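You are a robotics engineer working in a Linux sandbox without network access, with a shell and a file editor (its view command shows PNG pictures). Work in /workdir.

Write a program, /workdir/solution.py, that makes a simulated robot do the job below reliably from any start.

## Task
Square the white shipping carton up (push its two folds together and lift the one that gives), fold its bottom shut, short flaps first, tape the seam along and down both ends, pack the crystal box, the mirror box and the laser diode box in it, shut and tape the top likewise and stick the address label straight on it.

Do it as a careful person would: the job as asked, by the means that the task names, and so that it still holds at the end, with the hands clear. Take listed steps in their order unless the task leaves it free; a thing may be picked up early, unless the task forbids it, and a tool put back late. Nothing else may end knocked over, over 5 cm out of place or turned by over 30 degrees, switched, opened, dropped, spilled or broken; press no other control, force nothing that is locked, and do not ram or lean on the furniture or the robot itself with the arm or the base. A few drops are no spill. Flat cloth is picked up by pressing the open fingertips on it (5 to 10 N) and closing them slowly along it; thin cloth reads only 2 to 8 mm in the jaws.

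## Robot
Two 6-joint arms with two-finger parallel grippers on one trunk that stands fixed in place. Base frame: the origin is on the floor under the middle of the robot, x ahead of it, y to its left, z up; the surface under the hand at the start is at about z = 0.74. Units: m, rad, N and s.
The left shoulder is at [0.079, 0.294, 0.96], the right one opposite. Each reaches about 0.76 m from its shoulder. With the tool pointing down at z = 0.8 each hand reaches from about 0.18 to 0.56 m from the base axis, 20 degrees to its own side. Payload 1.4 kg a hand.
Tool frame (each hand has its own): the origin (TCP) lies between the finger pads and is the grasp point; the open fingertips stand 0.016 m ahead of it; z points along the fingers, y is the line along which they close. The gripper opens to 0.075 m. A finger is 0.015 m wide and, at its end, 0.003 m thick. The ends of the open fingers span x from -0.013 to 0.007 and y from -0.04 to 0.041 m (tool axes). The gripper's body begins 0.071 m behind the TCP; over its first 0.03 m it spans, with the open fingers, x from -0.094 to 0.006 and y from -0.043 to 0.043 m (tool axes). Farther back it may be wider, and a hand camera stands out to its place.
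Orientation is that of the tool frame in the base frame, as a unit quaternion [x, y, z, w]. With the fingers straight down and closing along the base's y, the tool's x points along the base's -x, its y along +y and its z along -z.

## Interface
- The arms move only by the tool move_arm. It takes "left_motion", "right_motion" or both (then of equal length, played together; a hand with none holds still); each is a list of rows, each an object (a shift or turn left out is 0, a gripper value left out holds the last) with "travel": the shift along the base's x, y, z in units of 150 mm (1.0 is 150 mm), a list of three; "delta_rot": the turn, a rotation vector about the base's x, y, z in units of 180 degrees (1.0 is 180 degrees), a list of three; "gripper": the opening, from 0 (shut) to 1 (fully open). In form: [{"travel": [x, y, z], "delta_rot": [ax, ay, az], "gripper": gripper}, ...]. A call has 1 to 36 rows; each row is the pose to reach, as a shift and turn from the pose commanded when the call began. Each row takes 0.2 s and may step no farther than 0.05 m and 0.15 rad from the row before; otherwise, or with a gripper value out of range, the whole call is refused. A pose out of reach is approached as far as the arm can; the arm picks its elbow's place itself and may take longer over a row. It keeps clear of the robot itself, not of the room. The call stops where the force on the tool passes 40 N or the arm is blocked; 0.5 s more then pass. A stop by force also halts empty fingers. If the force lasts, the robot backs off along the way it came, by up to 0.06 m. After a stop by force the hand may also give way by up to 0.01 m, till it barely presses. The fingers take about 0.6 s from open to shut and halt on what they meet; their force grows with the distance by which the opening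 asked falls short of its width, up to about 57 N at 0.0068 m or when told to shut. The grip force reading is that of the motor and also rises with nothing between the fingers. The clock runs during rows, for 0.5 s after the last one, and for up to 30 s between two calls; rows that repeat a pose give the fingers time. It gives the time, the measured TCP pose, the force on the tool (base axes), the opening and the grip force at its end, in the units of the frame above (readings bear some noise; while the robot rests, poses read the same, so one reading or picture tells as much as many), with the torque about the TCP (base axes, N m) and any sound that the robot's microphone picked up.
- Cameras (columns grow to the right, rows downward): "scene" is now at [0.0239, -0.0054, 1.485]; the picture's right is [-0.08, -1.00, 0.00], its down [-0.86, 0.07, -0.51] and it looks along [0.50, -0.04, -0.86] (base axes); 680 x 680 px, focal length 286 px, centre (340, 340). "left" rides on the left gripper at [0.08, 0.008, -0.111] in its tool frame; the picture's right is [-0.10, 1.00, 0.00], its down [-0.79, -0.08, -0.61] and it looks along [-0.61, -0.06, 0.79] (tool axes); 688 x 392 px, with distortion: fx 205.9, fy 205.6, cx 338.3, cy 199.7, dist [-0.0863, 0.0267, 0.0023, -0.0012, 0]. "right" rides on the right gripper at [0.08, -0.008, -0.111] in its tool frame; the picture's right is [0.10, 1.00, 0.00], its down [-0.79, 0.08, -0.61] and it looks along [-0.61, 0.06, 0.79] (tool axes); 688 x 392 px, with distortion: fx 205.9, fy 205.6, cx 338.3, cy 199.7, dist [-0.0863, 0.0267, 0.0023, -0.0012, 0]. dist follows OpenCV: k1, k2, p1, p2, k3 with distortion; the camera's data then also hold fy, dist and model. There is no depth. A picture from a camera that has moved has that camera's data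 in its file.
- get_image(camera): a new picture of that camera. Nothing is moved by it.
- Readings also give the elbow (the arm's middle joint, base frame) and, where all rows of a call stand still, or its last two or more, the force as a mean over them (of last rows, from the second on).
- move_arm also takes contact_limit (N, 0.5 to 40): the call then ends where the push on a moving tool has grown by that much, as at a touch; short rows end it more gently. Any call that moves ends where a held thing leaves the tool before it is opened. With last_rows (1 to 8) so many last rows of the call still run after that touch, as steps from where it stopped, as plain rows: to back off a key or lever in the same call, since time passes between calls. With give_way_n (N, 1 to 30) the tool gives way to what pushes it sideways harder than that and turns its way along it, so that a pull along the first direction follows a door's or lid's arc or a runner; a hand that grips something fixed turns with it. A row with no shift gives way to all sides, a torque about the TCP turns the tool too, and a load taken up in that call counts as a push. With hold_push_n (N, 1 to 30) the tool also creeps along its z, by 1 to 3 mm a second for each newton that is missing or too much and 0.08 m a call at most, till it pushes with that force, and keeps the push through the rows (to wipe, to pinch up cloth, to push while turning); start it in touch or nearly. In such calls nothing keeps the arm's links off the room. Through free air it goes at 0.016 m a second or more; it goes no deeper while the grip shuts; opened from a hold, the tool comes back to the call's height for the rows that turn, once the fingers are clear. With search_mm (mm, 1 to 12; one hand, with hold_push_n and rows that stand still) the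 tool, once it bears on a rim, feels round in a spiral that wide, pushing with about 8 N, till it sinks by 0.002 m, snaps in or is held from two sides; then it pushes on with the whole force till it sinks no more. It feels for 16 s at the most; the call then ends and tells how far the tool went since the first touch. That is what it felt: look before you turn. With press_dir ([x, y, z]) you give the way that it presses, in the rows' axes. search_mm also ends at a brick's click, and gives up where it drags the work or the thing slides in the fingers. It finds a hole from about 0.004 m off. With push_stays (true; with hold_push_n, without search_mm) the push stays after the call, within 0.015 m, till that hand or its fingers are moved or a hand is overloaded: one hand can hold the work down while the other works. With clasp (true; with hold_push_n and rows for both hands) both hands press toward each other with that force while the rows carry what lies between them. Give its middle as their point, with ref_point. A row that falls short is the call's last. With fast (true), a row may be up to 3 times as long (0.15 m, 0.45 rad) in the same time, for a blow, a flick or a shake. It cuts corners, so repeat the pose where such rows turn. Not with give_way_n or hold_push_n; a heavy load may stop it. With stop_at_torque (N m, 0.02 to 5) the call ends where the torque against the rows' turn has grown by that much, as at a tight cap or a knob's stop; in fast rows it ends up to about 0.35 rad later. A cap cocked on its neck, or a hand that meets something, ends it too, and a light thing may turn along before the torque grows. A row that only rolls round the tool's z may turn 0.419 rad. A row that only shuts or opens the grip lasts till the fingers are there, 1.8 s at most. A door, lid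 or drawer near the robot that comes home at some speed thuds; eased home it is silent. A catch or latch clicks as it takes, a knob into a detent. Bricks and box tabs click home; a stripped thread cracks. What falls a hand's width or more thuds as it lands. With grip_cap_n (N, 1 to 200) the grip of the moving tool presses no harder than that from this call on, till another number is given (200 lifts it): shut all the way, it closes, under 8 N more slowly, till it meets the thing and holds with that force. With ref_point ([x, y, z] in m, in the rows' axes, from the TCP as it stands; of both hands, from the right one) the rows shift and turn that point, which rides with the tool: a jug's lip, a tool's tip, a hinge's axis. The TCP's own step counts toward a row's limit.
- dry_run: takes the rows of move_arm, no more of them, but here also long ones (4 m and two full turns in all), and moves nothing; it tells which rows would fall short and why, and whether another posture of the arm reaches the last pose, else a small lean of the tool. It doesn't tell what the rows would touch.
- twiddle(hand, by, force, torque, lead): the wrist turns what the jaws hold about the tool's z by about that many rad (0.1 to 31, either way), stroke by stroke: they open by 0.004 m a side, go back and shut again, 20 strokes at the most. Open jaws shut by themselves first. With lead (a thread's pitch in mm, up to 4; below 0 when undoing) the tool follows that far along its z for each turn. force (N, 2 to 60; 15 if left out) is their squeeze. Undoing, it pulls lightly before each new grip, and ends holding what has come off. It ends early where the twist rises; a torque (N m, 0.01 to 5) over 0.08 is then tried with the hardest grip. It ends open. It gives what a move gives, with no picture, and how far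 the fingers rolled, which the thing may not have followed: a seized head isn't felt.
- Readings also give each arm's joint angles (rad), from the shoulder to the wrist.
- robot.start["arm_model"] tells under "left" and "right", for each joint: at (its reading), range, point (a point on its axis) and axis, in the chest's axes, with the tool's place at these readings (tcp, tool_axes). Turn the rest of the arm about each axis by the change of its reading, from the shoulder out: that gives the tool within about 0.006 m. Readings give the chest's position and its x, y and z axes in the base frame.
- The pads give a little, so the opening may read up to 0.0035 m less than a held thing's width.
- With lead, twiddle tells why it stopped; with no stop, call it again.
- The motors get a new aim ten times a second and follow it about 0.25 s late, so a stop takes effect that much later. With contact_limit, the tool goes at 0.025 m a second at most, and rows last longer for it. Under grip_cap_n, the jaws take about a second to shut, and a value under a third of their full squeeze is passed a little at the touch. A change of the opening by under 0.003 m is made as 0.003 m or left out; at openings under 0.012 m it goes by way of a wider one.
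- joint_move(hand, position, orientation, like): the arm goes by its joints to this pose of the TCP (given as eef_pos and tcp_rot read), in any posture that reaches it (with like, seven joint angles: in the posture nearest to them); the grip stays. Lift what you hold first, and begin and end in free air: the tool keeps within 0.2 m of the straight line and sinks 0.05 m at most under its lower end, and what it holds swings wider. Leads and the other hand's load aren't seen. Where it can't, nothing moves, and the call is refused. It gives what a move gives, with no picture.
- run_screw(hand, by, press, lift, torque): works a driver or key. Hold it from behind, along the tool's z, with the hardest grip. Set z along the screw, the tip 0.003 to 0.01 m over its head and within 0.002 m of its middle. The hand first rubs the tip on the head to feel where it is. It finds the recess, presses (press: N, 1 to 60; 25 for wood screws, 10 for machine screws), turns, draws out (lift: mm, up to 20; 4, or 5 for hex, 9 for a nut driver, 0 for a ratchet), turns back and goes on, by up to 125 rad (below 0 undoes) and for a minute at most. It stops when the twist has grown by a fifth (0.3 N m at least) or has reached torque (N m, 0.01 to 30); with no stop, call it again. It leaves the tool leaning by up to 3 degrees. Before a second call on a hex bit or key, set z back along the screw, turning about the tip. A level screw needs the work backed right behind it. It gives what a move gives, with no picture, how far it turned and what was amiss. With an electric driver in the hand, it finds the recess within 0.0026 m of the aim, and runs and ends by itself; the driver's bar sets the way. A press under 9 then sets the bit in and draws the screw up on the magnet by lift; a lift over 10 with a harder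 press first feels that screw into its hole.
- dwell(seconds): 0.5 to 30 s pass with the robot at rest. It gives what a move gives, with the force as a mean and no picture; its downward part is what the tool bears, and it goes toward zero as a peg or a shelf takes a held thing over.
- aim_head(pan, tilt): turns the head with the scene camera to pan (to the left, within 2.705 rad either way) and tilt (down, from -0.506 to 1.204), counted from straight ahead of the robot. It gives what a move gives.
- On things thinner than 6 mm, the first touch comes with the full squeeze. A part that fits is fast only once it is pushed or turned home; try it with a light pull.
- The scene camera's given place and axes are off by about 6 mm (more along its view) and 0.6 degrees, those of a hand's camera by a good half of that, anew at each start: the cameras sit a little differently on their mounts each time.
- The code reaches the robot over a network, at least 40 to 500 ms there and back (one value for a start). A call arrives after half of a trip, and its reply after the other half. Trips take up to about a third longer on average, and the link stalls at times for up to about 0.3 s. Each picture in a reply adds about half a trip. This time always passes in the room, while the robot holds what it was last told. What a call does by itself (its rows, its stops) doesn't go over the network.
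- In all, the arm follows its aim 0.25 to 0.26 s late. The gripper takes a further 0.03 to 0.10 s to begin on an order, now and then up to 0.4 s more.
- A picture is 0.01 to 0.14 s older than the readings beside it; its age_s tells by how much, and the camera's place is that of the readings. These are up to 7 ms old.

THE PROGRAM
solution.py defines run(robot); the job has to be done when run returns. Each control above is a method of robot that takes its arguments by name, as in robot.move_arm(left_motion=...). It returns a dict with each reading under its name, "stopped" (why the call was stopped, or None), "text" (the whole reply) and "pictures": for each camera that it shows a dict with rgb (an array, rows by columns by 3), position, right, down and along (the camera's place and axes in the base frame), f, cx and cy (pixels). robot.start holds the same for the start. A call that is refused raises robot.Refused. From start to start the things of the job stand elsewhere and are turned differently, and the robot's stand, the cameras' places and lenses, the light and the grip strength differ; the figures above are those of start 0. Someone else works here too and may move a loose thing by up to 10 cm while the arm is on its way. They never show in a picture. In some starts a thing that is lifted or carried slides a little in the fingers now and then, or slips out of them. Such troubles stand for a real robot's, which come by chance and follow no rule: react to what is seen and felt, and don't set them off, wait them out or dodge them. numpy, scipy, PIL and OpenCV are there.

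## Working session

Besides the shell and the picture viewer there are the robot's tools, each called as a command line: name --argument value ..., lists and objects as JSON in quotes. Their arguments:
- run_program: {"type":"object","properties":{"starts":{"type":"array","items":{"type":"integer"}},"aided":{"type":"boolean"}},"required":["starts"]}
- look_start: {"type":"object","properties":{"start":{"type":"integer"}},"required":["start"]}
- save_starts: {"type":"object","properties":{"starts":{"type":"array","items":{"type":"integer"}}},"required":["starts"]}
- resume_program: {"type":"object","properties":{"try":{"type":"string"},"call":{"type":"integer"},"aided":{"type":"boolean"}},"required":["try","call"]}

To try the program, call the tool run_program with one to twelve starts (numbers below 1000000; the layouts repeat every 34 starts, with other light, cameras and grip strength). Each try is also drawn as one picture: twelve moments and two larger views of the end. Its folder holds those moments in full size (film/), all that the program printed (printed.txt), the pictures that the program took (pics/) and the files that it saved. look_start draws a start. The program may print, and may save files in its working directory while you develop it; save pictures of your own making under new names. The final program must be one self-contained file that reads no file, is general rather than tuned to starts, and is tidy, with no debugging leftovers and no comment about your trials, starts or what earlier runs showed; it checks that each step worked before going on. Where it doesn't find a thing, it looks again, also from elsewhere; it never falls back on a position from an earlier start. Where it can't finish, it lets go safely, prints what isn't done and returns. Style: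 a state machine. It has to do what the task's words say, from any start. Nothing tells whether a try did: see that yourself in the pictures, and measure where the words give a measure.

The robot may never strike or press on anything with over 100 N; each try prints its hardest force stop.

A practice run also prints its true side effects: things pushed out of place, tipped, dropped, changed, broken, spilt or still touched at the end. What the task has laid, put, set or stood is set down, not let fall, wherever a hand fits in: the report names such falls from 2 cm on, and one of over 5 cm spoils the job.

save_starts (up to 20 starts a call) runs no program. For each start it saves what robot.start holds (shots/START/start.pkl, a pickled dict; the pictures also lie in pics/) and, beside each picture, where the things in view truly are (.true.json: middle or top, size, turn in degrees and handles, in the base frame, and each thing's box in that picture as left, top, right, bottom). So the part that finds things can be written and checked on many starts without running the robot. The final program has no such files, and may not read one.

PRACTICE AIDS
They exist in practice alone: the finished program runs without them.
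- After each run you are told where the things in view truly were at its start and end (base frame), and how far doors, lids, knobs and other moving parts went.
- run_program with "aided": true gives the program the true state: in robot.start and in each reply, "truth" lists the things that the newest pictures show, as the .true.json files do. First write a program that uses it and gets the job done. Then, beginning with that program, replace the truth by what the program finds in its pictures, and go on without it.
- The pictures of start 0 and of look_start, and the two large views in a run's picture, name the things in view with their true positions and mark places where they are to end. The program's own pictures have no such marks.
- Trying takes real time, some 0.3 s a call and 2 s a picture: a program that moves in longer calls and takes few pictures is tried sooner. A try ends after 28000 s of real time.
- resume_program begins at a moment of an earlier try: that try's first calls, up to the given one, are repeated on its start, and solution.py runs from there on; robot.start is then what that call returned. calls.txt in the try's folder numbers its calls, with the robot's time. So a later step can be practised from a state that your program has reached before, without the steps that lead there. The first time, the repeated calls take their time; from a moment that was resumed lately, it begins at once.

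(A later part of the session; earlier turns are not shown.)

```bash
cd /workdir && sed -n 700,1130p solution.py
```

```text
                           np.zeros(6), [.006, .006, .012, .01, .01, .01], (12, 6, 3, 2.5))
        if share > .45:
            self.mount['scene'], view = mount, View(view.shot, *camera_pose(view.shot, mount))
        self.shades = dict.fromkeys(self.mount, learn_shades([view]))


def find_flat(view):
    """The flat carton's middle, its x across the flaps and its y toward the upper layer's short panel."""
    found = [view.locate(FLAT, Frame(*point[:2], 0), .06, range(0, 180, 6), .012, 4.)
             for _, point in view.patches('white', TABLE, .02)[:4]]
    if not found or max(share for _, share in found) < .6:
        found.append(view.locate(FLAT, Frame(.42, -.15, 0), .25, range(0, 180, 6), .012, 4.))
    frame, share = max(found, key=lambda f: f[1])
    if share < .35:
        return None
    slit = []
    for side in (1, -1):
        strip = [[x, side * y, .01] for y in np.arange(.018, .052, .002) for x in np.r_[-.115:-.06:.006, .06:.115:.006]]
        grey = sample(view.rgb, view.px(frame(strip)))[:, 1].reshape(17, -1).mean(1)
        slit.append(np.median(grey) - grey.min())
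    guess = [*frame.p[:2], wrap(frame.yaw + (0 if slit[0] > slit[1] else 180))]
    return Frame(*fit([(view, FLAT, lambda v: Frame(*v))], guess, [.03, .03, 15], (3, 2.5))[0])


def find_tube(view, near, bottom_shut):
    """The carton lying on a long wall: the middle of that wall, and the angle to which the end walls are raised."""
    def place(v):
        return lambda points: Frame(*v[:3])(points + points[:, 2:] * [0, -cos(v[3]), sin(v[3]) - 1])

    def fitted(opening):
        sheared = Part(place([0, 0, 0, opening])(parts[0].corners) - TABLE * Z, 'white', 'wood')
        start, _ = view.locate([sheared], near, .15, range(-36, 37, 6), .01, 4.)
        return fit([(view, parts, place)], [*start.pose, opening], [.03, .03, 15, 20], (9, 6, 4, 2.5))

    parts = lying_parts(bottom_shut)
    values, share = max(map(fitted, (90,) if bottom_shut else (90, 68, 46, 24)), key=lambda found: found[1])
    top = sample(view.rgb, view.px(place(values)(spread((-.1, .035), .085, 2 * WIDE))))[:, 1]
    even = np.percentile(top, 10) > .82 * np.percentile(top, 90)
    return (Frame(*values[:3]), values[3]) if share > .3 and even and not is_flat(view, near) else None


def is_flat(view, near):
    return view.locate(FLAT, near, .2, range(-36, 37, 6), .012, 4.)[1] > .55


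def find_carton(view, near, rim, flaps, loose):
    """The middle of the standing carton, and the angle between its walls, which may vary as long as it is loose."""
    def place(v):
        return lambda points: Frame(*v[:3])(points + points[:, :1] * [sin(v[3]) - 1, -cos(v[3]), 0] * loose)

    parts = standing_parts(rim, flaps)
    start, _ = view.locate(parts, near, .13, range(-42, 43, 6), .008, 3.)
    values, share = max((fit([(view, parts, place)], [*start.pose, a], [.03, .03, 15, 20], (8, 6, 4, 2.5))
                         for a in ((60, 75, 90) if loose else (90,))), key=lambda fitted: fitted[1])
    return (Frame(*values[:3]), values[3]) if share > .3 else None


def find_box(view, name, gun):
    """A box that stands upright, or else one that has fallen on its side or end."""
    colour, (length, width, height) = BOXES[name]
    places = [Frame(*point[:2], 0)
              for area, point in view.patches(colour, TABLE + .7 * height, 2e-4, ['left']) if area < 2 * length * width
              and np.linalg.norm(gun.local(point) * [.45, 1, 0] - [.025, .01, 0]) > .06][:5]
    for size in ((length, width, height), (length, height, width), (width, height, length)):
        found = [view.locate(box_parts(colour, size), place, .03, range(0, 180, 10), .004, 1.5) for place in places]
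        frame, share = max(found, key=lambda f: f[1], default=(None, 0))
        if share > .45:
            return Box(frame, colour, size)
    return None


def shows_inside(view, carton, name):
    """Whether a box's colour shows through the opening of the upright carton."""
    return view.share(BOXES[name][0], carton(spread(WIDE - .008, LONG - .011, (.02, .035), 28))) > .004


def find_gun(view):
    """The middle of the tape gun's handle, with x toward its head, and the parts that it shows."""
    best, most = None, .45
    for parts in (GUN, OVERTURNED_GUN, *map(gun_on_edge, (22, 35, -52))):
        for _, point in view.patches('red', TABLE + parts[0].corners[:, 2].mean() + .012, .0012)[:3]:
            frame, share = view.locate(parts, Frame(*point[:2], 0), .05, range(0, 360, 8), .007, 2.)
            if share > most:
                best, most = (frame, parts), share
        if most > .78:
            break
    return best


def find_label(view):
    """The label on its feeder, with x from its free end into the feeder."""
    found = [view.locate(FEEDER, Frame(*point[:2], 0), .03, range(0, 360, 8), .005, 2.)
             for area, point in view.patches('white', TABLE + LABEL_HEIGHT, .002) if area < .015][:5]
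    frame, share = max(found, key=lambda f: f[1], default=(None, 0))
    return frame if share > .45 else None


def refine(view, parts, frame):
    """The frame of a thing expected at about this one, or None if it isn't there. Glare may wash its colour out."""
    within = max(.025, .4 * np.ptp(parts[0].corners[:, 0]))
    for shown in (parts, [Part(part.corners, 'not wood', 'any') for part in parts]):
        pose, share = fit([(view, shown, lambda v: Frame(*v))], frame.pose, [.015, .015, 8], (14, 8, 4, 2.5))
        if share > .35 and Frame(*pose).off(frame) < .025:
            return Frame(*pose)
    found, share = view.locate(parts, frame, within, range(-12, 13, 4), .005)
    return found if share > .5 and found.off(frame) < within else None


def refit_held(view, parts, tool, held):
    """The place and axes, in the tool's frame, of a thing that may have slid between the pads; None if it is gone."""
    def pose(v):
        return turn(v[3:]) @ held[0] + v[:3], turn(v[3:]) @ held[1]

    def place(v):
        p, R = pose(v)
        return lambda points: tool[0] + (p + points @ R.T) @ tool[1].T

    values, share = max((fit([(view, parts, place)], [0, 0, 0, 0, pivot, 0], [.01, .002, .008, .02, .15, .02],
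                             (16, 10, 6, 4, 2.5)) for pivot in (-.15, 0, .15)), key=lambda fitted: fitted[1])
    return pose(values) if share > .25 else None


def bare_table(view):
    """The pixels that show the bare table top."""
    shades = np.log(cv2.GaussianBlur(view.rgb, (0, 0), 1.2) + 8)
    even = np.linalg.norm(cv2.morphologyEx(shades, cv2.MORPH_GRADIENT, np.ones((3, 3))), axis=2) < .15
    _, labels = cv2.connectedComponents((even & (view.colours['bare'] > .4)).astype(np.uint8), connectivity=4)
    u, v = view.px(spread((.25, .7), (-.5, .3), TABLE)).round().astype(int).T
    near = labels[v.clip(0, len(labels) - 1), u.clip(0, labels.shape[1] - 1)]
    return (labels == np.bincount(near[near > 0]).argmax()).astype(np.uint8)


def table_end(view):
    """The table's left end, where a wall of the room may stand."""
    hull = view.ground(cv2.convexHull(cv2.findNonZero(bare_table(view)))[:, 0].astype(float), TABLE)
    corners = cv2.boxPoints(cv2.minAreaRect(hull[:, :2].astype(np.float32)))
    along = max((corners[i] - corners[i - 1] for i in range(4)), key=lambda side: side[1])
    return Frame(*corners.mean(0) + along / 2, heading(along))


def free_table(view, movable):
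    """Gives a function that tells how far points are from the table's edges and from whatever stands on it.

    What lies within the movable sets of corners counts as bare table.
    """
    bare = bare_table(view)
    grid = np.stack(np.meshgrid(np.arange(-.4, 1., .005), np.arange(-1., .8, .005), [TABLE], indexing='ij'), -1)[:, :,
                                                                                                                 0]
    pixels = np.clip(view.px(grid).round().astype(int), 0, np.array(bare.shape[::-1]) - 1)
    table = cv2.fillConvexPoly(np.zeros_like(bare), cv2.convexHull(cv2.findNonZero(bare)), 1)
    for corners in movable:
        hull = cv2.convexHull(view.px(corners).astype(np.int32))
        cv2.polylines(cv2.fillConvexPoly(bare, hull, 1), [hull], True, 1, 18)
    bare = cv2.morphologyEx(bare, cv2.MORPH_CLOSE, np.ones((5, 5))) & table
    distance = .005 * cv2.distanceTransform(bare[pixels[..., 1], pixels[..., 0]], cv2.DIST_L2, 5)
    return lambda points: sample(distance, ((np.reshape(points, (-1, 3)) - grid[0, 0]) / .005)[:, 1::-1])


def clearance(path, solids):
    """How far the open hand stays from solids, each a frame and its corners, at the waypoints of a path."""
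    shape = HAND_SHAPE if solids is BODY else np.r_[HAND_SHAPE, CAMERA_SHAPE]
    points = np.concatenate([p + shape @ R.T for p, R, *_ in path])
    return min((np.maximum(corners.min(0) - frame.local(points), frame.local(points) - corners.max(0)).max(1).min()
                for frame, corners in solids), default=1.)


# ---------------------------------------------------------------- handling

HOME = {'left': (np.array([.24, .31, 1.]), ori(0, 5)), 'right': (np.array([.22, -.48, 1.]), ori(-45, 5))}
LOOKOUTS = {hand: [(np.array([x, s * y - .1, z]), ori(s * yaw, pitch, s * roll)) for x, y, z, yaw, pitch, roll in (
    (.33, .3, .89, -45, 10, 0), (.35, .19, .9, -88, 45, 0), (.4, .12, .89, -40, 35, 60), (.33, .06, .92, 0, 5, 0),
    (.4, .12, .89, -40, 35, -70))] for hand, s in SIDE.items()}
SEARCH_POSES = {hand: [(np.array([x, s * y, .98]), ori(s * yaw, 0)) for x, y, yaw in poses] for hand, s, poses in (
    ('left', 1, ((.3, .25, 0), (.3, .15, -45))), ('right', -1, ((.3, .4, 0), (.2, .5, 70))))}


def raised(way, height, grip=None):
    return way[0] + height * Z, way[1], grip


def backed(way, distance, grip=None):
    return way[0] - distance * way[1][:, 2], way[1], grip


def leaning(hand, point, lean):
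    """The turn that tips a hanging tool away from the hand's shoulder."""
    return rot(np.cross(point - shoulder(hand), Z), lean)


def moved(way, old, new):
    """The waypoint that stands to the new frame as this one does to the old."""
    return (new(old.local(way[0])), new.R @ old.R.T @ way[1], *way[2:])


class Handling:
    """What the states of the job have in common: looking for things, taking them up and setting them down."""

    def __init__(self, robot):
        self.robot, self.arms = robot, Arms(robot)
        self.eyes, self.way_back = Eyes(robot, self.arms), {h: None for h in HANDS}

    def home(self, *hands):
        hands = hands or HANDS
        self.arms.move(.045, .14, by_joints=True, hold=1, **{h: [HOME[h]] for h in hands})
        self.arms.resync(*hands)

    def search(self, what, find, hand):
        """Looks for a thing with the scene camera, and then with the hand out of its way and with the hand's own."""
        found = find(self.eyes.look())
        for way in SEARCH_POSES[hand]:
            if found is None:
                self.arms.move(by_joints=True, hold=1, **{hand: [way]})
                found = find(self.eyes.look()) or find(self.eyes.look(hand))
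                self.home(hand)
        if found is None:
            raise Failed(f'the {what} is not to be seen')
        return found

    def take(self, hand, what, parts, frame, grasp, width, squeeze, hover=.085):
        """Grips a thing from above, after a last look at it from there. Gives its frame and the grasp."""
        arms = self.arms
        arms.move(by_joints=True, **{hand: [raised(grasp, hover + .05, OPEN)]})
        arms.move(hold=1, **{hand: [raised(grasp, hover)]})
        seen = refine(self.eyes.look(hand), parts, frame)
        if seen is None:
            raise Failed(f'the {what} is no longer where it was')
        grasp = moved(grasp, frame, seen)
        arms.move(.014, hold=1, **{hand: [raised(grasp, .04, min(width + .03, OPEN)), grasp]})
        if arms.miss(hand) > .016:
            raise Failed(f'something is in the way to the {what}')
        arms.fingers(hand, 0., squeeze)
        self.way_back[hand] = [raised(grasp, .12), raised(grasp, .03), grasp]
        self.check_hold(hand, what, width)
        arms.carrying = True
        return seen, grasp

    def check_hold(self, hand, what, width):
        if not .55 * width < self.arms.gap(hand) < width + .006:
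            raise Failed(f'the {what} is not in the fingers')

    def let_go(self, hand, width, rise=.1):
        self.way_back[hand], self.arms.carrying = None, False
        self.arms.fingers(hand, min(width + .022, OPEN), 200)
        self.arms.shift(.025, **{hand: [.04 * Z, rise * Z]})

    def holds(self, hand):
        return self.way_back[hand] is not None and self.arms.gap(hand) > .008

    def ease_off(self, hand):
        """Takes the load off a hand and draws it back and up, out of whatever it touches."""
        arms = self.arms
        if np.linalg.norm(arms.pose(hand)[0] - HOME[hand][0]) < .02:
            return
        arms.shift(.01, **{hand: [0 * Z]})
        if not self.holds(hand):
            self.way_back[hand] = None
            arms.fingers(hand, min(arms.gap(hand) + .012, OPEN), 200)
        back = .03 * Z - .04 * arms.pose(hand)[1][:, 2]
        arms.shift(.015, **{hand: [back * [0, 0, 1] if self.holds(hand) else back, back + .04 * Z]})

    def put_back(self, hand, after_stop=True):
        if self.holds(hand):
            self.arms.move(.025, .09, hold=1, **{hand: self.way_back[hand][:-1]})
            if after_stop:
                self.arms.resync(hand, within=.015)
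            self.arms.move(.008, hold=1, **{hand: self.way_back[hand][-1:]})
            self.let_go(hand, self.arms.gap(hand))
        self.way_back[hand] = None
        self.arms.carrying = any(self.way_back.values())


# ---------------------------------------------------------------- the job

BOX_SQUEEZE = 13.
HANDLE_WIDTH, HANDLE_GRASP = .022, np.array([.006, .002, .025])
GUN_WEIGHT, GUN_MIDDLE = 3.5, np.array([.13, .01, .03])
BESIDE = .16
MOST_ENTRIES, MOST_FAILURES = 16, 10
ROLLER, ROLLER_RADIUS = np.array([.2345, -.0325, .029]), .0125
SHUT_FINGERS = np.array([[x, side * np.interp(-z, (-.016, .02, .055), (.003, .0095, .027)), z] for side in (1, -1)
                         for z in np.arange(.016, -.04, -.004) for x in (.006, .9 * z - .024)])
HOLD_Y, ROLLING_FORCE = .075, 5.5
LEFT_TIP = np.array([0, OPEN / 2, .016])
RIM = {'bottom': .175, 'top': .103}
STANDS = {'bottom': (.005, .015), 'packing': (-.015, .035), 'top': (.02, -.035)}
BOX_DEPTH, FLOOR = .016, .008
LABEL_SHIFT = .028
# The heights and forces of one pat on the label.
PAT = ((.012, 0), (.002, 0), (0, 7), (0, 7), (.002, 0), (.012, 0))
# For each box: where along it the fingers take it; (x, y, pitch, slant) of the fingertips halfway in and on the floor.
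PACKING = {'crystal box': (-.023, (.025, 0, 0, 18), (.04, .007, 0, 18)),
           'mirror box': (.007, (0, -.03, 14, 4), (-.004, -.059, 28, 0)),
           'laser diode box': (-.013, (-.005, -.002, 4, 5), (-.018, -.005, 6, 0))}


def on_fold(tube, opening, x, inward, above):
    """A point near the fold that rises as the lying tube opens."""
    return tube(x, -LONG - .15 * cos(opening) + inward, .15 * sin(opening) + above)


def on_top(tube, opening, inward):
    """The left fingertip of the open right hand on the lying tube's top."""
    R = tube.R @ rot(X, np.interp(opening, (90, 110), (22, 6))) @ ori(0, 8)
    return at(on_fold(tube, opening, -.01, inward, .005), R, OPEN, LEFT_TIP)


def on_flap(outward, angle, r, off=0.):
    """The point r from the hinge of the flap on that side, bent in by the angle, and off its outer face."""
    hinge = abs(outward) @ [WIDE - .0015, LONG, 0]
    return outward * (hinge - r * sin(angle) + off * cos(angle)) + Z * (r * cos(angle) + off * sin(angle))


def over(rim, hand, point, tilt, grip=0., lean=0.):
    """The fingertips at a point of the carton, with the hand tilted toward its own end of the seam."""
    return at(rim(point), rim.R @ rot(Y, -lean) @ ori(-90 * SIDE[hand], tilt), grip, [.003, 0, .016])


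def on_long_flap(rim, hand, angle, y, off=0.):
    """The shut fingertips on a long flap: the left on the near one, the right on the far one."""
    return over(rim, hand, on_flap(-SIDE[hand] * X, angle, .057, off + .004) + y * Y, 45)


def flap_force(outward, angle):
    """The force that bends a flap, with a little more downward than it takes."""
    dip = max(angle, 35) + 8 * cos(angle)
    return abs(outward) @ [4.5, 3.2, 0] * np.interp(angle, (0, 25), (.3, 1)) * (-cos(dip) * outward - sin(dip) * Z)


def poke(rim, hand, angle, off=0., force=0.):
    """One fingertip on the short flap at the hand's end; it meets the upright flap at an angle at which it grips."""
    s, tilt, lean = SIDE[hand], np.interp(angle, (0, 20, 97), (28, 16, 15)), np.interp(angle, (0, 20, 97), (12, 16, 12))
    R = rim.R @ rot(Y, -lean) @ ori(-s * 90, tilt, -90 * s)
    tip = TIP + .022 * np.sign(R[:, 1] @ rim.R[:, 1] * s) * Y
    way = at(rim(on_flap(s * Y, angle, .056, off + .001) - .004 * X), R, .044, tip)
    return pushing(hand, way, force * rim.R @ [0, -s * cos(angle + 6), -sin(angle + 6)], tip)


def prop(rim, hand, off=0., force=0.):
    """The shut fingertips against the end wall at the hand's end."""
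    s = SIDE[hand]
    way = at(rim(0, s * (LONG + off + .002), -.016 + max(off - .01, 0)), rim.R @ ori(-80 * s, 64, -90 * s), 0.)
    return pushing(hand, way, -s * force * rim.R[:, 1])


def peg(rim, hand, outward, off=0., depth=.028):
    """The shut fingers hanging beside a wall, near the corner where they turn the carton to the left."""
    along = np.cross(Z, outward)
    point = rim((outward + along) * [WIDE, LONG, 0] - .022 * along - depth * Z)
    lean = np.interp(np.linalg.norm((point - shoulder(hand))[:2]), (.4, .56), (4, 34))
    R = leaning(hand, point, lean) @ ori(rim.yaw + heading(outward) - 90 * SIDE[hand])
    fingers = (SHUT_FINGERS - TIP) @ R.T @ rim.R
    return at(point + rim.R @ outward * (off - (fingers[fingers[:, 2] < depth] @ outward).min()), R, 0.)


def clasp(middle, hand, roll, off, force):
    """The pads' ends on an end wall, steep enough to grip, as the carton is rolled about its middle."""
    R, s = middle.R @ rot(Y, roll), SIDE[hand]
    slant, spin, corner = {'left': (50, 0, -.008), 'right': (67, 180, .007)}[hand]
    way = at(middle.p + R @ [-.04, s * (LONG + off), .004], R @ rot(Y, -slant) @ ori(-90 * s, 72, spin), .05,
             [corner, 0, .016])
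    return pushing(hand, way, -s * force * R[:, 1])


def stands_at(thing, place, within):
    return thing.off(place) < within and abs(wrap(thing.yaw - place.yaw)) < within * 300


def in_carton(carton, x, y, z, pitch, slant):
    """The left fingertips in the open carton, with the hand lengthwise in it."""
    return at(carton(x, y, z), carton.R @ rot(Y, -slant) @ ori(-90, pitch))


class Job(Handling):
    """The states of the job. Each looks, acts, checks its work and names the state that comes next.

    Setting up:  survey, make_room, clear_gun, slide_flat, square_up, stand_up
    The bottom:  fold_short_flaps, fold_long_flaps, tape, turn_carton, tape
    Packing:     tip_over, stand_up, pack (once for each box)
    The top:     fold_short_flaps, fold_long_flaps, tape, turn_carton, tape
    Finishing:   return_gun, stick_label
    """

    def __init__(self, robot):
        super().__init__(robot)
        self.spot = Frame(.41, -.105, 0)
        self.carton = self.gun = self.gun_home = self.gun_place = self.held = self.label = self.table_end = None
        self.boxes, self.end, self.strips, self.opening = {}, 'bottom', 0, 90.

    # ------------------------------------------------------------ getting ready

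    def survey(self):
        self.robot.aim_head(pan=-.2, tilt=1.1)
        self.home()
        self.eyes.true_scene()
        flat = self.search('flat carton', find_flat, 'right')
        self.gun_home = self.find_gun()
        self.label = self.search('address label', find_label, 'left')
        self.boxes, self.table_end = {name: self.find_box(name) for name in BOXES}, table_end(self.eyes.look())
        things = [(FLAT[0], flat), (GUN[1], self.gun), (FEEDER[0], self.label)]
        things += [(box.parts[0], box) for box in self.boxes.values()]
        for hand in HANDS:
            self.eyes.true_hand(hand, LOOKOUTS[hand],
                                [Part(f(part.corners), part.inside, part.outside) for part, f in things])
            self.home(hand)
        if self.search('flat carton', find_flat, 'right').off(flat) > .004:
            raise Failed('the carton was moved while the hands were trued on it')
        self.spot = self.short_of_feeder(self.spot, (FLAT_HALF[0] + .012, .06))
        return self.make_room

    def find_box(self, name):
        return self.search(name, lambda view: find_box(view, name, self.gun), 'left')

    def box_grasp(self, name, pitch, alongs, solids=()):
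        """A grasp across a box, at one of these distances behind its middle, tipped along it by about pitch.

        Gives the grasp and how far it keeps the hand from the things around.
        """
        box = self.boxes[name] = self.find_box(name)
        length, width, height = box.size
        leans = sorted(product(range(-2, 3), repeat=2), key=lambda lean: np.hypot(lean[0], 1.5 * lean[1]))
        alongs = np.clip(alongs, .015 - length / 2, length / 2 - .015)
        turns = [box.R @ rot(Z, angle) for angle in range(0, 360, 90 if length == width else 180)]
        grasps = [at(box(0, 0, height - BOX_DEPTH) - along * R[:, 0], R @ rot(X, 7 * side) @ ori(0, pitch + 9 * ahead))
                  for (side, ahead), along, R in product(leans, alongs, turns)]
        solids = [*solids, (self.label, FEEDER_SHAPE)]
        solids += [(other, other.corners) for other in self.boxes.values() if other is not box]
        solids += [(self.table_end, ROOM_WALL)] if self.table_end.local(box.p)[0] < 0 else []
        path = self.arms.easiest('left', [[g, raised(g, .06)] for g in grasps], solids)
        return path[0], clearance(path, solids)

    def take_box(self, name, grasp):
```

```bash
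cd /workdir && sed -n 1130,1540p solution.py
```

```text
    def take_box(self, name, grasp):
        return self.take('left', name, self.boxes[name].parts, self.boxes[name], grasp, BOXES[name][1][1], BOX_SQUEEZE)

    def in_the_way(self, points):
        """Which of the points lie where the carton or the left hand will be."""
        x, y, _ = self.spot.local(points).T
        return y < np.select([x < .02, x < .15], [.225, .172], .1)

    def short_of_feeder(self, frame, half, sweep=0.):
        """The frame, drawn toward the robot till a rectangle of these half sizes clears the feeder as it turns."""
        feeder = np.concatenate([self.label(np.linspace(part.corners, part.corners[:, None], 12).reshape(-1, 3))
                                 for part in FEEDER])
        for back in np.arange(0, .1, .002):
            places = [Frame(frame.p[0] - back, frame.p[1], frame.yaw + angle, frame.p[2])
                      for angle in np.linspace(0, sweep, 19)]
            if not any((abs(place.local(feeder)[:, :2]) < half).all(1).any() for place in places):
                return places[0]
        return frame

    def make_room(self):
        """Sets aside, one by one, the boxes that stand where the carton will be worked on."""
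        name = next((n for n, box in self.boxes.items() if self.in_the_way(box(box.corners)).any()), None)
        if name is None:
            return self.clear_gun
        self.set_aside(name)
        return self.make_room

    def set_aside(self, name, solids=()):
        """Moves a box to a free place within easy reach."""
        grasp, _ = self.box_grasp(name, 8, (0, .03, -.03), solids)
        box, corners, width = self.boxes[name], self.boxes[name].corners, BOXES[name][1][1]
        free, askew = free_table(self.eyes.look(), [box(corners)]), box.yaw - heading(grasp[1][:, 1]) + 90
        outline = np.r_[corners, box.local(grasp[0] + np.outer([-1, 1], grasp[1][:, 1]) * (width / 2 + .012))]

        def worth(place):
            room, stretch = free(place(outline)).min(), abs(np.linalg.norm((place.p - shoulder('left'))[:2]) - .33)
            return room > .008, min(room, .04) - .05 * stretch - max(stretch - .1, 0) / 2

        points = self.spot(np.array([[x, y, 0] for x in np.arange(-.17, .26, .01) for y in np.arange(.13, .52, .01)]))
        places = [Frame(*p[:2], askew + heading(p - shoulder('left')) + angle) for p in points[free(points) > .03]
                  for angle in (0, -25, 25)]
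        target = max((f for f in places if not self.in_the_way(f(corners) - [.008, .008, 0]).any()), key=worth,
                     default=None)
        if target is None or not worth(target)[0]:
            raise Failed(f'there is no free place for the {name}')
        box, grasp = self.take_box(name, grasp)
        low_way = [(point + .07 * Z, grasp[1]) for point in np.linspace(box.p, target.p, 6)]
        lift = .055 if clearance(low_way, [(self.label, FEEDER_SHAPE)]) > .03 else .095
        down = moved(grasp, box, target)
        self.arms.move(.025, left=[raised(grasp, lift)])
        self.arms.move(.025, by_joints=True, left=[raised(down, lift)])
        self.arms.move(.012, hold=1, left=[raised(down, -.002)])
        self.let_go('left', width)
        self.home('left')
        self.boxes[name] = self.find_box(name)

    def find_gun(self):
        """Finds the tape gun, and lays it on its plate if it has fallen otherwise."""
        for _ in range(4):
            self.gun, parts = self.search('tape gun', find_gun, 'right')
            if parts is GUN:
                return self.gun
            if parts is OVERTURNED_GUN:
                self.turn_gun_over()
            else:
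                self.topple_gun(parts)
        raise Failed('the tape gun stays on its wrong side')

    def drag_gun(self, parts):
        """Presses the fingertips on the gun's head and draws that to the gun's place, or out from the robot's side."""
        head = np.append(parts[1].corners[:, :2].mean(0), parts[1].corners[:, 2].max())
        end = self.gun(head) - .06 * Y if self.gun.p[0] < BESIDE else self.gun_place(head * Z)
        arms, points = self.arms, np.linspace(self.gun(head), end, 5)
        outward = heading(points[0] - shoulder('right'))
        holds = [ori(outward + yaw, pitch) for pitch in (15, 25, 35, 42, 55) for yaw in (0, 45, 90)]
        paths = [[raised(at(points[0], R), .07, 0.)] + [at(point, R) for point in points] for R in holds]
        path = arms.easiest('right', paths, self.solids())
        arms.move(by_joints=True, right=path[:1])
        arms.move(.015, right=[raised(path[1], .01), pushing('right', path[1], -5 * Z)])
        arms.move(.012, hold=1,
                  right=[pushing('right', way, 2.5 * unit(points[-1] - points[0]) - 5 * Z) for way in path[2:]])
        arms.shift(.02, right=[.02 * Z, .08 * Z])

    def solids(self, flaps=.05):
        return [(self.carton, block(WIDE, LONG, (0, RIM[self.end] + flaps)))] if self.carton else []

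    def gun_places(self, angles, *movable):
        """Places for the gun beside the carton, each with how well its roll, handle and nose are on bare table."""
        free = free_table(self.eyes.look(), [self.gun(GUN_SHAPE), self.gun(GUN_SHAPE * [1, -1, 1]), *movable])
        places = [Frame(*self.spot(x, y)[:2], self.spot.yaw + angle) for angle in angles
                  for y in (-.36, -.35, -.37, -.34, -.33, -.32) for x in (-.01, .01, -.03, .03, .05, -.05)]
        return [(f, np.minimum(free(f([[.13, .029, 0], [0, 0, 0], [.25, 0, 0]])) / [.065, .03, .04], 1.))
                for f in places]

    def gun_path(self, parts, paths):
        """The easiest of these paths with the gun, each from a grasp on. Where none will do, drags the gun nearer."""
        def possible(path):
            return self.arms.margin('right', path) > -.02 and clearance(path[:2], self.solids()) > 0

        if self.gun_place and not any(map(possible, paths)):
            self.drag_gun(parts)
            raise Failed('the tape gun had to be dragged within reach')
        return self.arms.easiest('right', paths, self.solids())

    def topple_gun(self, parts):
        """Twists the gun that stands on its roll past its balance, toward its plate if the arm can."""
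        arms, gun, handle = self.arms, self.gun, parts[0].corners.mean(0) + .004 * Z

        def tipped(side, angle, R):
            pivot, twist = gun(0, side * .029), rot(gun.R[:, 0], -side * angle)
            return pivot + twist @ (gun(handle) - pivot), twist @ R

        holds = [(side, ori(gun.yaw + angle, pitch)) for side in (-1, 1) for pitch in (0, 15, -15, 30, -30)
                 for angle in (0, 180)]
        path = self.gun_path(parts, [[tipped(side, 0, R), raised(tipped(side, 0, R), .08), tipped(side, 25, R),
                                      tipped(side, 50, R)] for side, R in holds])
        seen, _ = self.take('right', 'tape gun', parts, gun, path[0], .034, 20)
        self.way_back['right'], arms.carrying = None, False
        arms.move(.01, .07, right=[moved(way, gun, seen) for way in path[2:]])
        arms.fingers('right', .06, 200)
        self.ease_off('right')
        self.home('right')

    def turn_gun_over(self):
        """Lifts the fallen gun's handle in a light grip till the gun hangs from it, and lays it on its other side."""
        arms, gun = self.arms, self.gun
        places = sorted(self.gun_places((-110, -130, -90, -150, -70, -170)), key=lambda place: -place[1].min())
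        grasps = [(gun(-.02, 0, .027), ori(gun.yaw + angle, pitch)) for pitch in (0, 15, -15, 28, -28)
                  for angle in (0, 180)]
        grasp = self.gun_path(OVERTURNED_GUN, [[g, raised(g, .08)] for g in grasps])[0]
        facing = -np.sign(grasp[1][:, 1] @ gun.R[:, 1])
        laying = ((35, .1, 20), (20, .06, 35), (20, .022, 35), (40, .022, 30), (60, .025, 25), (75, .027, 20),
                  (90, .028, 15))
        paths = [[(f(.25 - .27 * sin(a), 0, z + .27 * cos(a)), ori(f.yaw + 90 * (1 - facing), facing * pitch))
                  for a, z, pitch in laying] for f, room in places if room.min() > .9 * places[0][1].min()]
        path = arms.easiest('right', paths)
        _, grasp = self.take('right', 'tape gun', OVERTURNED_GUN, gun, grasp, HANDLE_WIDTH, 7)
        arms.move(.015, right=[raised(grasp, .08)])
        arms.move(.015, .08, by_joints=True, hold=2, right=path[:1])
        self.way_back['right'] = path[3:]
        arms.move(.012, .06, hold=1, right=path[1:])
        self.let_go('right', HANDLE_WIDTH)
        self.home('right')

    def gun_way(self, target):
        """The places over which the gun gets to a target. Beside the robot it is turned where its nose has room."""
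        far = (self.gun.p[0] < BESIDE) != (target.p[0] < BESIDE)
        return [Frame(0, -.54, end.yaw) for end in (self.gun, target) if far] + [target]

    def take_gun(self, target, backward=False):
        """Grips the gun's handle so that it can be laid at the target; backward, the camera is toward its head."""
        gun = self.find_gun()
        holds = [(0, 180, -28), (0, 180, -20)] if backward else product((0, 8, -8), (0, 180), (15, 8, 0, -8, 24, -14))
        grasps = [(gun(HANDLE_GRASP), gun.R @ rot(X, tilt) @ ori(angle, pitch)) for tilt, angle, pitch in holds]
        grasp = self.gun_path(GUN, [[g, raised(g, .08)] + [moved(g, gun, f) for f in self.gun_way(target)]
                                    for g in grasps])[0]
        self.gun, grasp = self.take('right', 'tape gun', GUN, gun, grasp, HANDLE_WIDTH, 200)
        R = grasp[1].T @ self.gun.R
        self.held = -R @ HANDLE_GRASP, R
        return grasp

    def lay_gun(self, target):
        """Carries the gun to another place on the table."""
        arms, grasp = self.arms, self.take_gun(target)
        arms.move(.015, right=[self.bearing_gun(raised(grasp, .045))])
        for place in self.gun_way(target):
            down = moved(grasp, self.gun, place)
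            arms.move(.02, .09, by_joints=True, right=[self.bearing_gun(raised(down, .045))])
            self.check_hold('right', 'tape gun', HANDLE_WIDTH)
            self.way_back['right'] = [raised(down, .045), down]
        arms.move(.008, hold=1, right=[down])
        self.let_go('right', HANDLE_WIDTH)
        self.home('right')

    def park_gun(self):
        for _ in range(3):
            if stands_at(self.find_gun(), self.gun_place, .04):
                return
            self.lay_gun(self.gun_place)
        raise Failed('the tape gun does not lie where it was put')

    def clear_gun(self):
        """Lays the gun at a place clear of the carton, where the hand can take it the way it is held for taping.

        A gun that lies back beside the robot is in nobody's way, and is only brought forward once it is needed;
        it is returned with its handle a little farther out, where the hand has room.
        """
        if self.find_gun().p[0] < BESIDE:
            handle = self.gun.p - np.clip(self.gun.p[1] + .515, 0, .04) * Y
            self.gun_home = Frame(*handle[:2], heading(self.gun(.25, 0) - handle))
            self.gun_place = Frame(.275, -.465, -130)
        else:
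            places = self.gun_places((-110, -120, -100, -130),
                                     self.search('flat carton', find_flat, 'right')(FLAT[0].corners))
            self.gun_place = max(places, key=lambda place: place[1][:2].min())[0]
            self.park_gun()
        return self.slide_flat

    def slide_flat(self):
        """Slides the flat carton under two fingertips to the spot, square to it."""
        arms, flat = self.arms, self.search('flat carton', find_flat, 'right')
        target = Frame(*self.spot(.005, .008 - FLAT_SHIFT)[:2], self.spot.yaw)
        angle = wrap(target.yaw - flat.yaw)
        if flat.off(target) < .013 and abs(angle) < 4.5:
            return self.square_up
        target = self.short_of_feeder(target, FLAT_HALF + .008, -angle)
        angle = 0 if abs(angle) > 35 and flat.off(target) > .04 else np.clip(angle, -55, 55)

        def strokes(hand, angle, bias):
            s, across = SIDE[hand], rot(Z, self.spot.yaw + bias - angle / 2) @ Y
            across *= min(.15, (FLAT_HALF / (abs(across @ flat.R)[:2] + 1e-6)).min() - .025)
            tips = [flat.p + t * (target.p - flat.p) + rot(Z, t * angle) @ across * s + .006 * Z
                    for t in np.linspace(0, 1, 6)]
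            return [[raised(at(tips[0], R), .08, 0.)] + [at(tip, R) for tip in tips]
                    for R in (ori(-yaw * s, pitch) for yaw in (35, 55, 75, 90) for pitch in (10, 17, 25, 35, 45))]

        plan = max(((share * angle, bias) for share in (1, .6) for bias in (22, 10, 0, -10)),
                   key=lambda plan: min(.02, *(max(arms.margin(h, path) for path in strokes(h, *plan)) for h in HANDS)))
        paths = {h: arms.easiest(h, strokes(h, *plan)) for h in HANDS}
        arms.move(by_joints=True, **{h: path[:1] for h, path in paths.items()})
        arms.move(.025, **{h: [raised(path[1], .02)] for h, path in paths.items()})
        arms.move(.008, **{h: [pushing(h, path[1], -4 * Z)] for h, path in paths.items()})
        arms.track(9., 2, .01,
                   **{h: [(p + arms.pose(h)[0] - path[1][0], R) for p, R, _ in path[1:]] for h, path in paths.items()})
        arms.shift(.02, left=[.02 * Z, .08 * Z], right=[.02 * Z, .08 * Z])
        self.home()
        return self.slide_flat

    # ------------------------------------------------------------ setting the carton up

    def find_tube(self, or_flat=False):
        def find(view):
            tube = find_tube(view, self.spot, self.end == 'top')
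            flat = find_flat(view) if or_flat and not tube else None
            return (Frame(*flat(0, FLAT_SHIFT)[:2], flat.yaw), 0) if flat else tube

        return self.search('lying carton', find, 'right')

    def find_carton(self, flaps):
        """The standing carton's frame at the height of its upper hinges."""
        loose = flaps.endswith('up') and self.end == 'bottom'
        self.carton, self.opening = self.search('carton', lambda view:
                                                find_carton(view, self.carton, RIM[self.end], flaps, loose), 'right')
        return self.carton.raised(RIM[self.end])

    def follow_carton(self, flaps):
        """The standing carton's frame after the hands, which now hide much of it, may have pushed it along its seam."""
        view, parts = self.eyes.look(), standing_parts(RIM[self.end], flaps)
        pose, share = max((fit([(view, parts, lambda v: Frame(*v))], [*self.carton(0, y)[:2], self.carton.yaw],
                               [.006, .015, 2], (8, 6, 4, 2.5)) for y in (0, .02)), key=lambda fitted: fitted[1])
        if share > .15:
            self.carton = Frame(*pose)
        return self.carton.raised(RIM[self.end])

    def stand(self, stage):
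        return Frame(*self.spot(*STANDS[stage])[:2], self.spot.yaw)

    def carton_at(self, stage, flaps, within=.025):
        """Finds the standing carton, and brings it onto its stand with square corners if it is not so."""
        stand = self.stand(stage)
        for attempt in range(4):
            rim = self.find_carton(flaps)
            if stands_at(rim, stand, within * (1 + attempt / 2)) and 84 - attempt < self.opening < 96 + attempt:
                return rim
            (self.shove_carton if flaps == 'shut' else self.draw_carton)(rim, stand.raised(RIM[self.end]))
            self.home()
            self.carton = stand
        raise Failed('the carton does not come to its stand')

    def draw_carton(self, rim, target):
        """Draws the carton along by both long flaps; a loose one is drawn past square, since it springs back."""
        apart, opening = np.clip(.03 + .0015 * (rim.yaw - target.yaw), .03, .085), 93 if self.end == 'bottom' else 90

        def pinches(frame, opening, x, z, grip):
            """The far flap is held nearly upright: bent inward, it would stay in the short flaps' way."""
            return {h: [(frame(x - s * WIDE * sin(opening) + ahead, s * (WIDE * cos(opening) + apart), z),
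                         frame.R @ ori(0, np.interp(z, (.06, .12), (pitch, 18)), 90 * s) @ rot(Y, -25), grip)]
                    for h, s, pitch, ahead in (('left', 1, 11, 0), ('right', -1, 4, .007))}

        arms = self.arms
        arms.move(by_joints=True, **pinches(rim, self.opening, -.008, .12, .06))
        arms.move(.015, **pinches(rim, self.opening, -.005, .06, .06))
        arms.move(hold=1, **pinches(rim, self.opening, -.005, .06, .02))
        arms.move(hold=4, squeeze=20, **pinches(rim, self.opening, -.005, .06, 0.))
        arms.move(.006, .04, hold=2, **pinches(target, opening, -.005, .06, 0.))
        arms.move(hold=3, squeeze=200, **pinches(target, opening, -.005, .06, .05))
        arms.move(.02, **pinches(target, opening, -.008, .12, .05))

    def shove_carton(self, rim, target):
        """Slides the shut carton along between both hands."""
        def clasps(frame, *steps):
            return {h: [clasp(frame.raised(z), h, *step) for z, *step in steps] for h in HANDS}

        self.arms.move(by_joints=True, **clasps(rim, (.03, 20, .03, 0)))
        self.arms.move(.015, **clasps(rim, (-.03, 0, .018, 0), (-.03, 0, .005, 0)))
        for frame in (rim, target):
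            self.arms.move(.006, .04, hold=1, **clasps(frame, (-.03, 0, 0, 7)))
        self.arms.move(.012, **clasps(target, (-.03, 0, .018, 0), (.03, 20, .03, 0)))

    def square_up(self):
        """Pushes the folds together and lifts the right one, which gives; then swings one finger over the top."""
        arms, (tube, start) = self.arms, self.find_tube(or_flat=True)

        def stop(z, force=0., tilt=34):
            way = at(tube(-.015, LONG - .004, z), tube.R @ rot(X, -tilt) @ ori(0, 30), 0.)
            return pushing('left', way, tube.R @ [0, -force, -1])

        def lift(opening, inward, above, x=-.035, tilt=0, swing=-90):
            R = tube.R @ rot(Z, swing) @ rot(X, tilt) @ ori(0, np.interp(opening, (20, 60), (12, 0)))
            return at(on_fold(tube, opening, x, inward, above), R, OPEN, [.007, -OPEN / 2, .016])

        tube = Frame(*tube(0, .012)[:2], tube.yaw)
        arms.move(by_joints=True, left=[stop(.1)], right=[lift(start, -.03, .12)])
        arms.move(.018, left=[stop(.015)], right=[lift(start, -.027, .015)])
        arms.move(.006, hold=1, left=[stop(-.004)], right=[lift(start, -.027, -.003 - start * .0003)])
        if arms.miss('right') > .018:
            raise Failed('something is in the way beside the fold')
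        floor = arms.pose('left')[0][2] - stop(0)[0][2] + .001
        for most, rise, tilt in ((17, 12, 34), (17, 12, 46), (19, 20, 50)):
            arms.move(.006, left=[stop(floor, 0, tilt)], right=[lift(start, .018, -.002 - start * .0003)])
            for force, opening in () if start else ((6, rise), (most, rise), (7, rise + 6)):
                arms.move(.01, hold=1, left=[stop(floor, .85 * force, tilt)],
                          right=[pushing('right', lift(opening, 0, -.003), force * tube.R[:, 1])])
            arms.move(.008, left=[stop(floor, 2)],
                      right=[lift(max(start, 35), .018, -.009), lift(max(start, 50), .015, -.012)])
            if (arms.goal['right'][0] - arms.pose('right')[0]) @ tube.R[:, 1] < .035:
                break
        else:
            arms.move(.01, left=[stop(floor)], right=[lift(start, .01, 0), lift(start, -.02, 0)])
            raise Failed('the fold did not give')
        arms.move(.008, left=[stop(floor, 1)], right=[lift(a, .015, -.002 - a * .0002) for a in (70, 85)])
        arms.move(.015, .1, right=[lift(85, .015, -.016, -.015, 27)]
                  + [lift(87, .015, -.016, -.015, 27, a) for a in (-60, -30, 0)])
        self.press_top(tube, 88, .07)
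        arms.shift(.02, left=[[0, .015, .035], [-.02, .1, .15]])
        self.overfold(tube, .07)
        return self.check_square

    def press_top(self, tube, opening, inward):
        self.arms.move(.005, hold=1,
                       right=[pushing('right', on_top(tube, opening, inward), tube.R @ [0, 2, -8], LEFT_TIP)])

    def overfold(self, tube, inward):
        """Drags the tube's top past square, since it springs back."""
        arms = self.arms
        arms.move(.008, hold=5, right=[pushing('right', on_top(tube, a, inward), tube.R @ [0, 3, -8], LEFT_TIP)
                                       for a in (100, 110, 120, 130, 136)])
        arms.rest(8)
        arms.move(.01, right=[raised(on_top(tube, a, inward), z)
                              for a, z in ((130, .004), (120, .008), (110, .012), (102, .03))])
        arms.shift(right=[tube.R @ [-.03, -.1, .04]])
        self.home()

    def check_square(self):
        if is_flat(self.eyes.look(), self.spot):
            return self.slide_flat
        tube, opening = self.find_tube()
        if not 55 < opening < 88:
            return self.square_up if opening < 70 else self.stand_up
        self.arms.move(by_joints=True, right=[raised(on_top(tube, opening, .05), .06, OPEN)])
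        self.arms.move(.015, right=[raised(on_top(tube, opening, .05), .005)])
        self.press_top(tube, opening, .05)
        self.overfold(tube, .05)
        return self.check_square

    def stand_up(self):
        """Pinches the upper long flap on the near side and draws the lying carton up onto its far end."""
        arms, (tube, opening) = self.arms, self.find_tube()
        rim, place = RIM[self.end], self.stand('bottom' if self.end == 'bottom' else 'packing')
        hinge = tube(-WALL, -.15 * cos(opening), 2 * WIDE - .002)
        pivot = Frame(*tube(tube.local(place.p) * X)[:2], tube.yaw)
        approach = ([-.11, -.06, .11], [-.105, 0, .03], [-.06, 0, .005], [-.045, 0, .026])
        lifts = [(pivot, -.06, max(.055, .2 - rim), 40), (pivot, -.02, .115, 15), (pivot, .045, .088, 14),
                 (place, .066, .06, 12), (place, .066, .12, 22)]

        def path(lean):
            return ([(hinge + tube.R @ shift, ori(tube.yaw, 60, -90) @ rot(Y, lean), .06) for shift in approach] + [
                (frame(x, 0, rim + z), ori(frame.yaw, pitch, -90) @ rot(Y, lean)) for frame, x, z, pitch in lifts])

        ways = arms.easiest('right', [path(lean) for lean in (-20, -30, -10)])
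        arms.move(by_joints=True, right=ways[:1])
        arms.move(.02, right=ways[1:3])
        arms.move(.008, hold=3, squeeze=200, right=[(*ways[3][:2], 0.)])
        arms.move(.015, .06, right=ways[4:6])
        arms.move(.01, .06, right=ways[6:7])
        arms.move(.006, .06, right=ways[7:8])
        arms.fingers('right', .04)
        arms.move(.02, right=ways[8:])
        self.home('right')
        self.carton = place
        return self.check_standing

    def check_standing(self):
        view = self.eyes.look()
        if self.end == 'bottom' and is_flat(view, self.spot):
            return self.slide_flat
        if find_tube(view, self.spot, self.end == 'top'):
            return self.check_square if self.end == 'bottom' else self.stand_up
        return self.fold_short_flaps if self.end == 'bottom' else self.pack

    def bend(self, **paths):
        self.arms.move(.008, hold=2, **paths)
        if self.arms.miss(*paths) > .03:
            raise Failed('a flap does not go down')

    def fold_short_flaps(self):
        """Bends each short flap past level, since it springs back, while the other hand props the carton."""
        arms, rim = self.arms, self.carton_at(self.end, 'up')
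        strokes = ((6, 1.8), (14, 3.8), (28, 4.4), (45, 4.4), (62, 4.4), (80, 4.4), (97, 4.4))
        for hand, other in OTHER.items():
            arms.move(by_joints=True,
```

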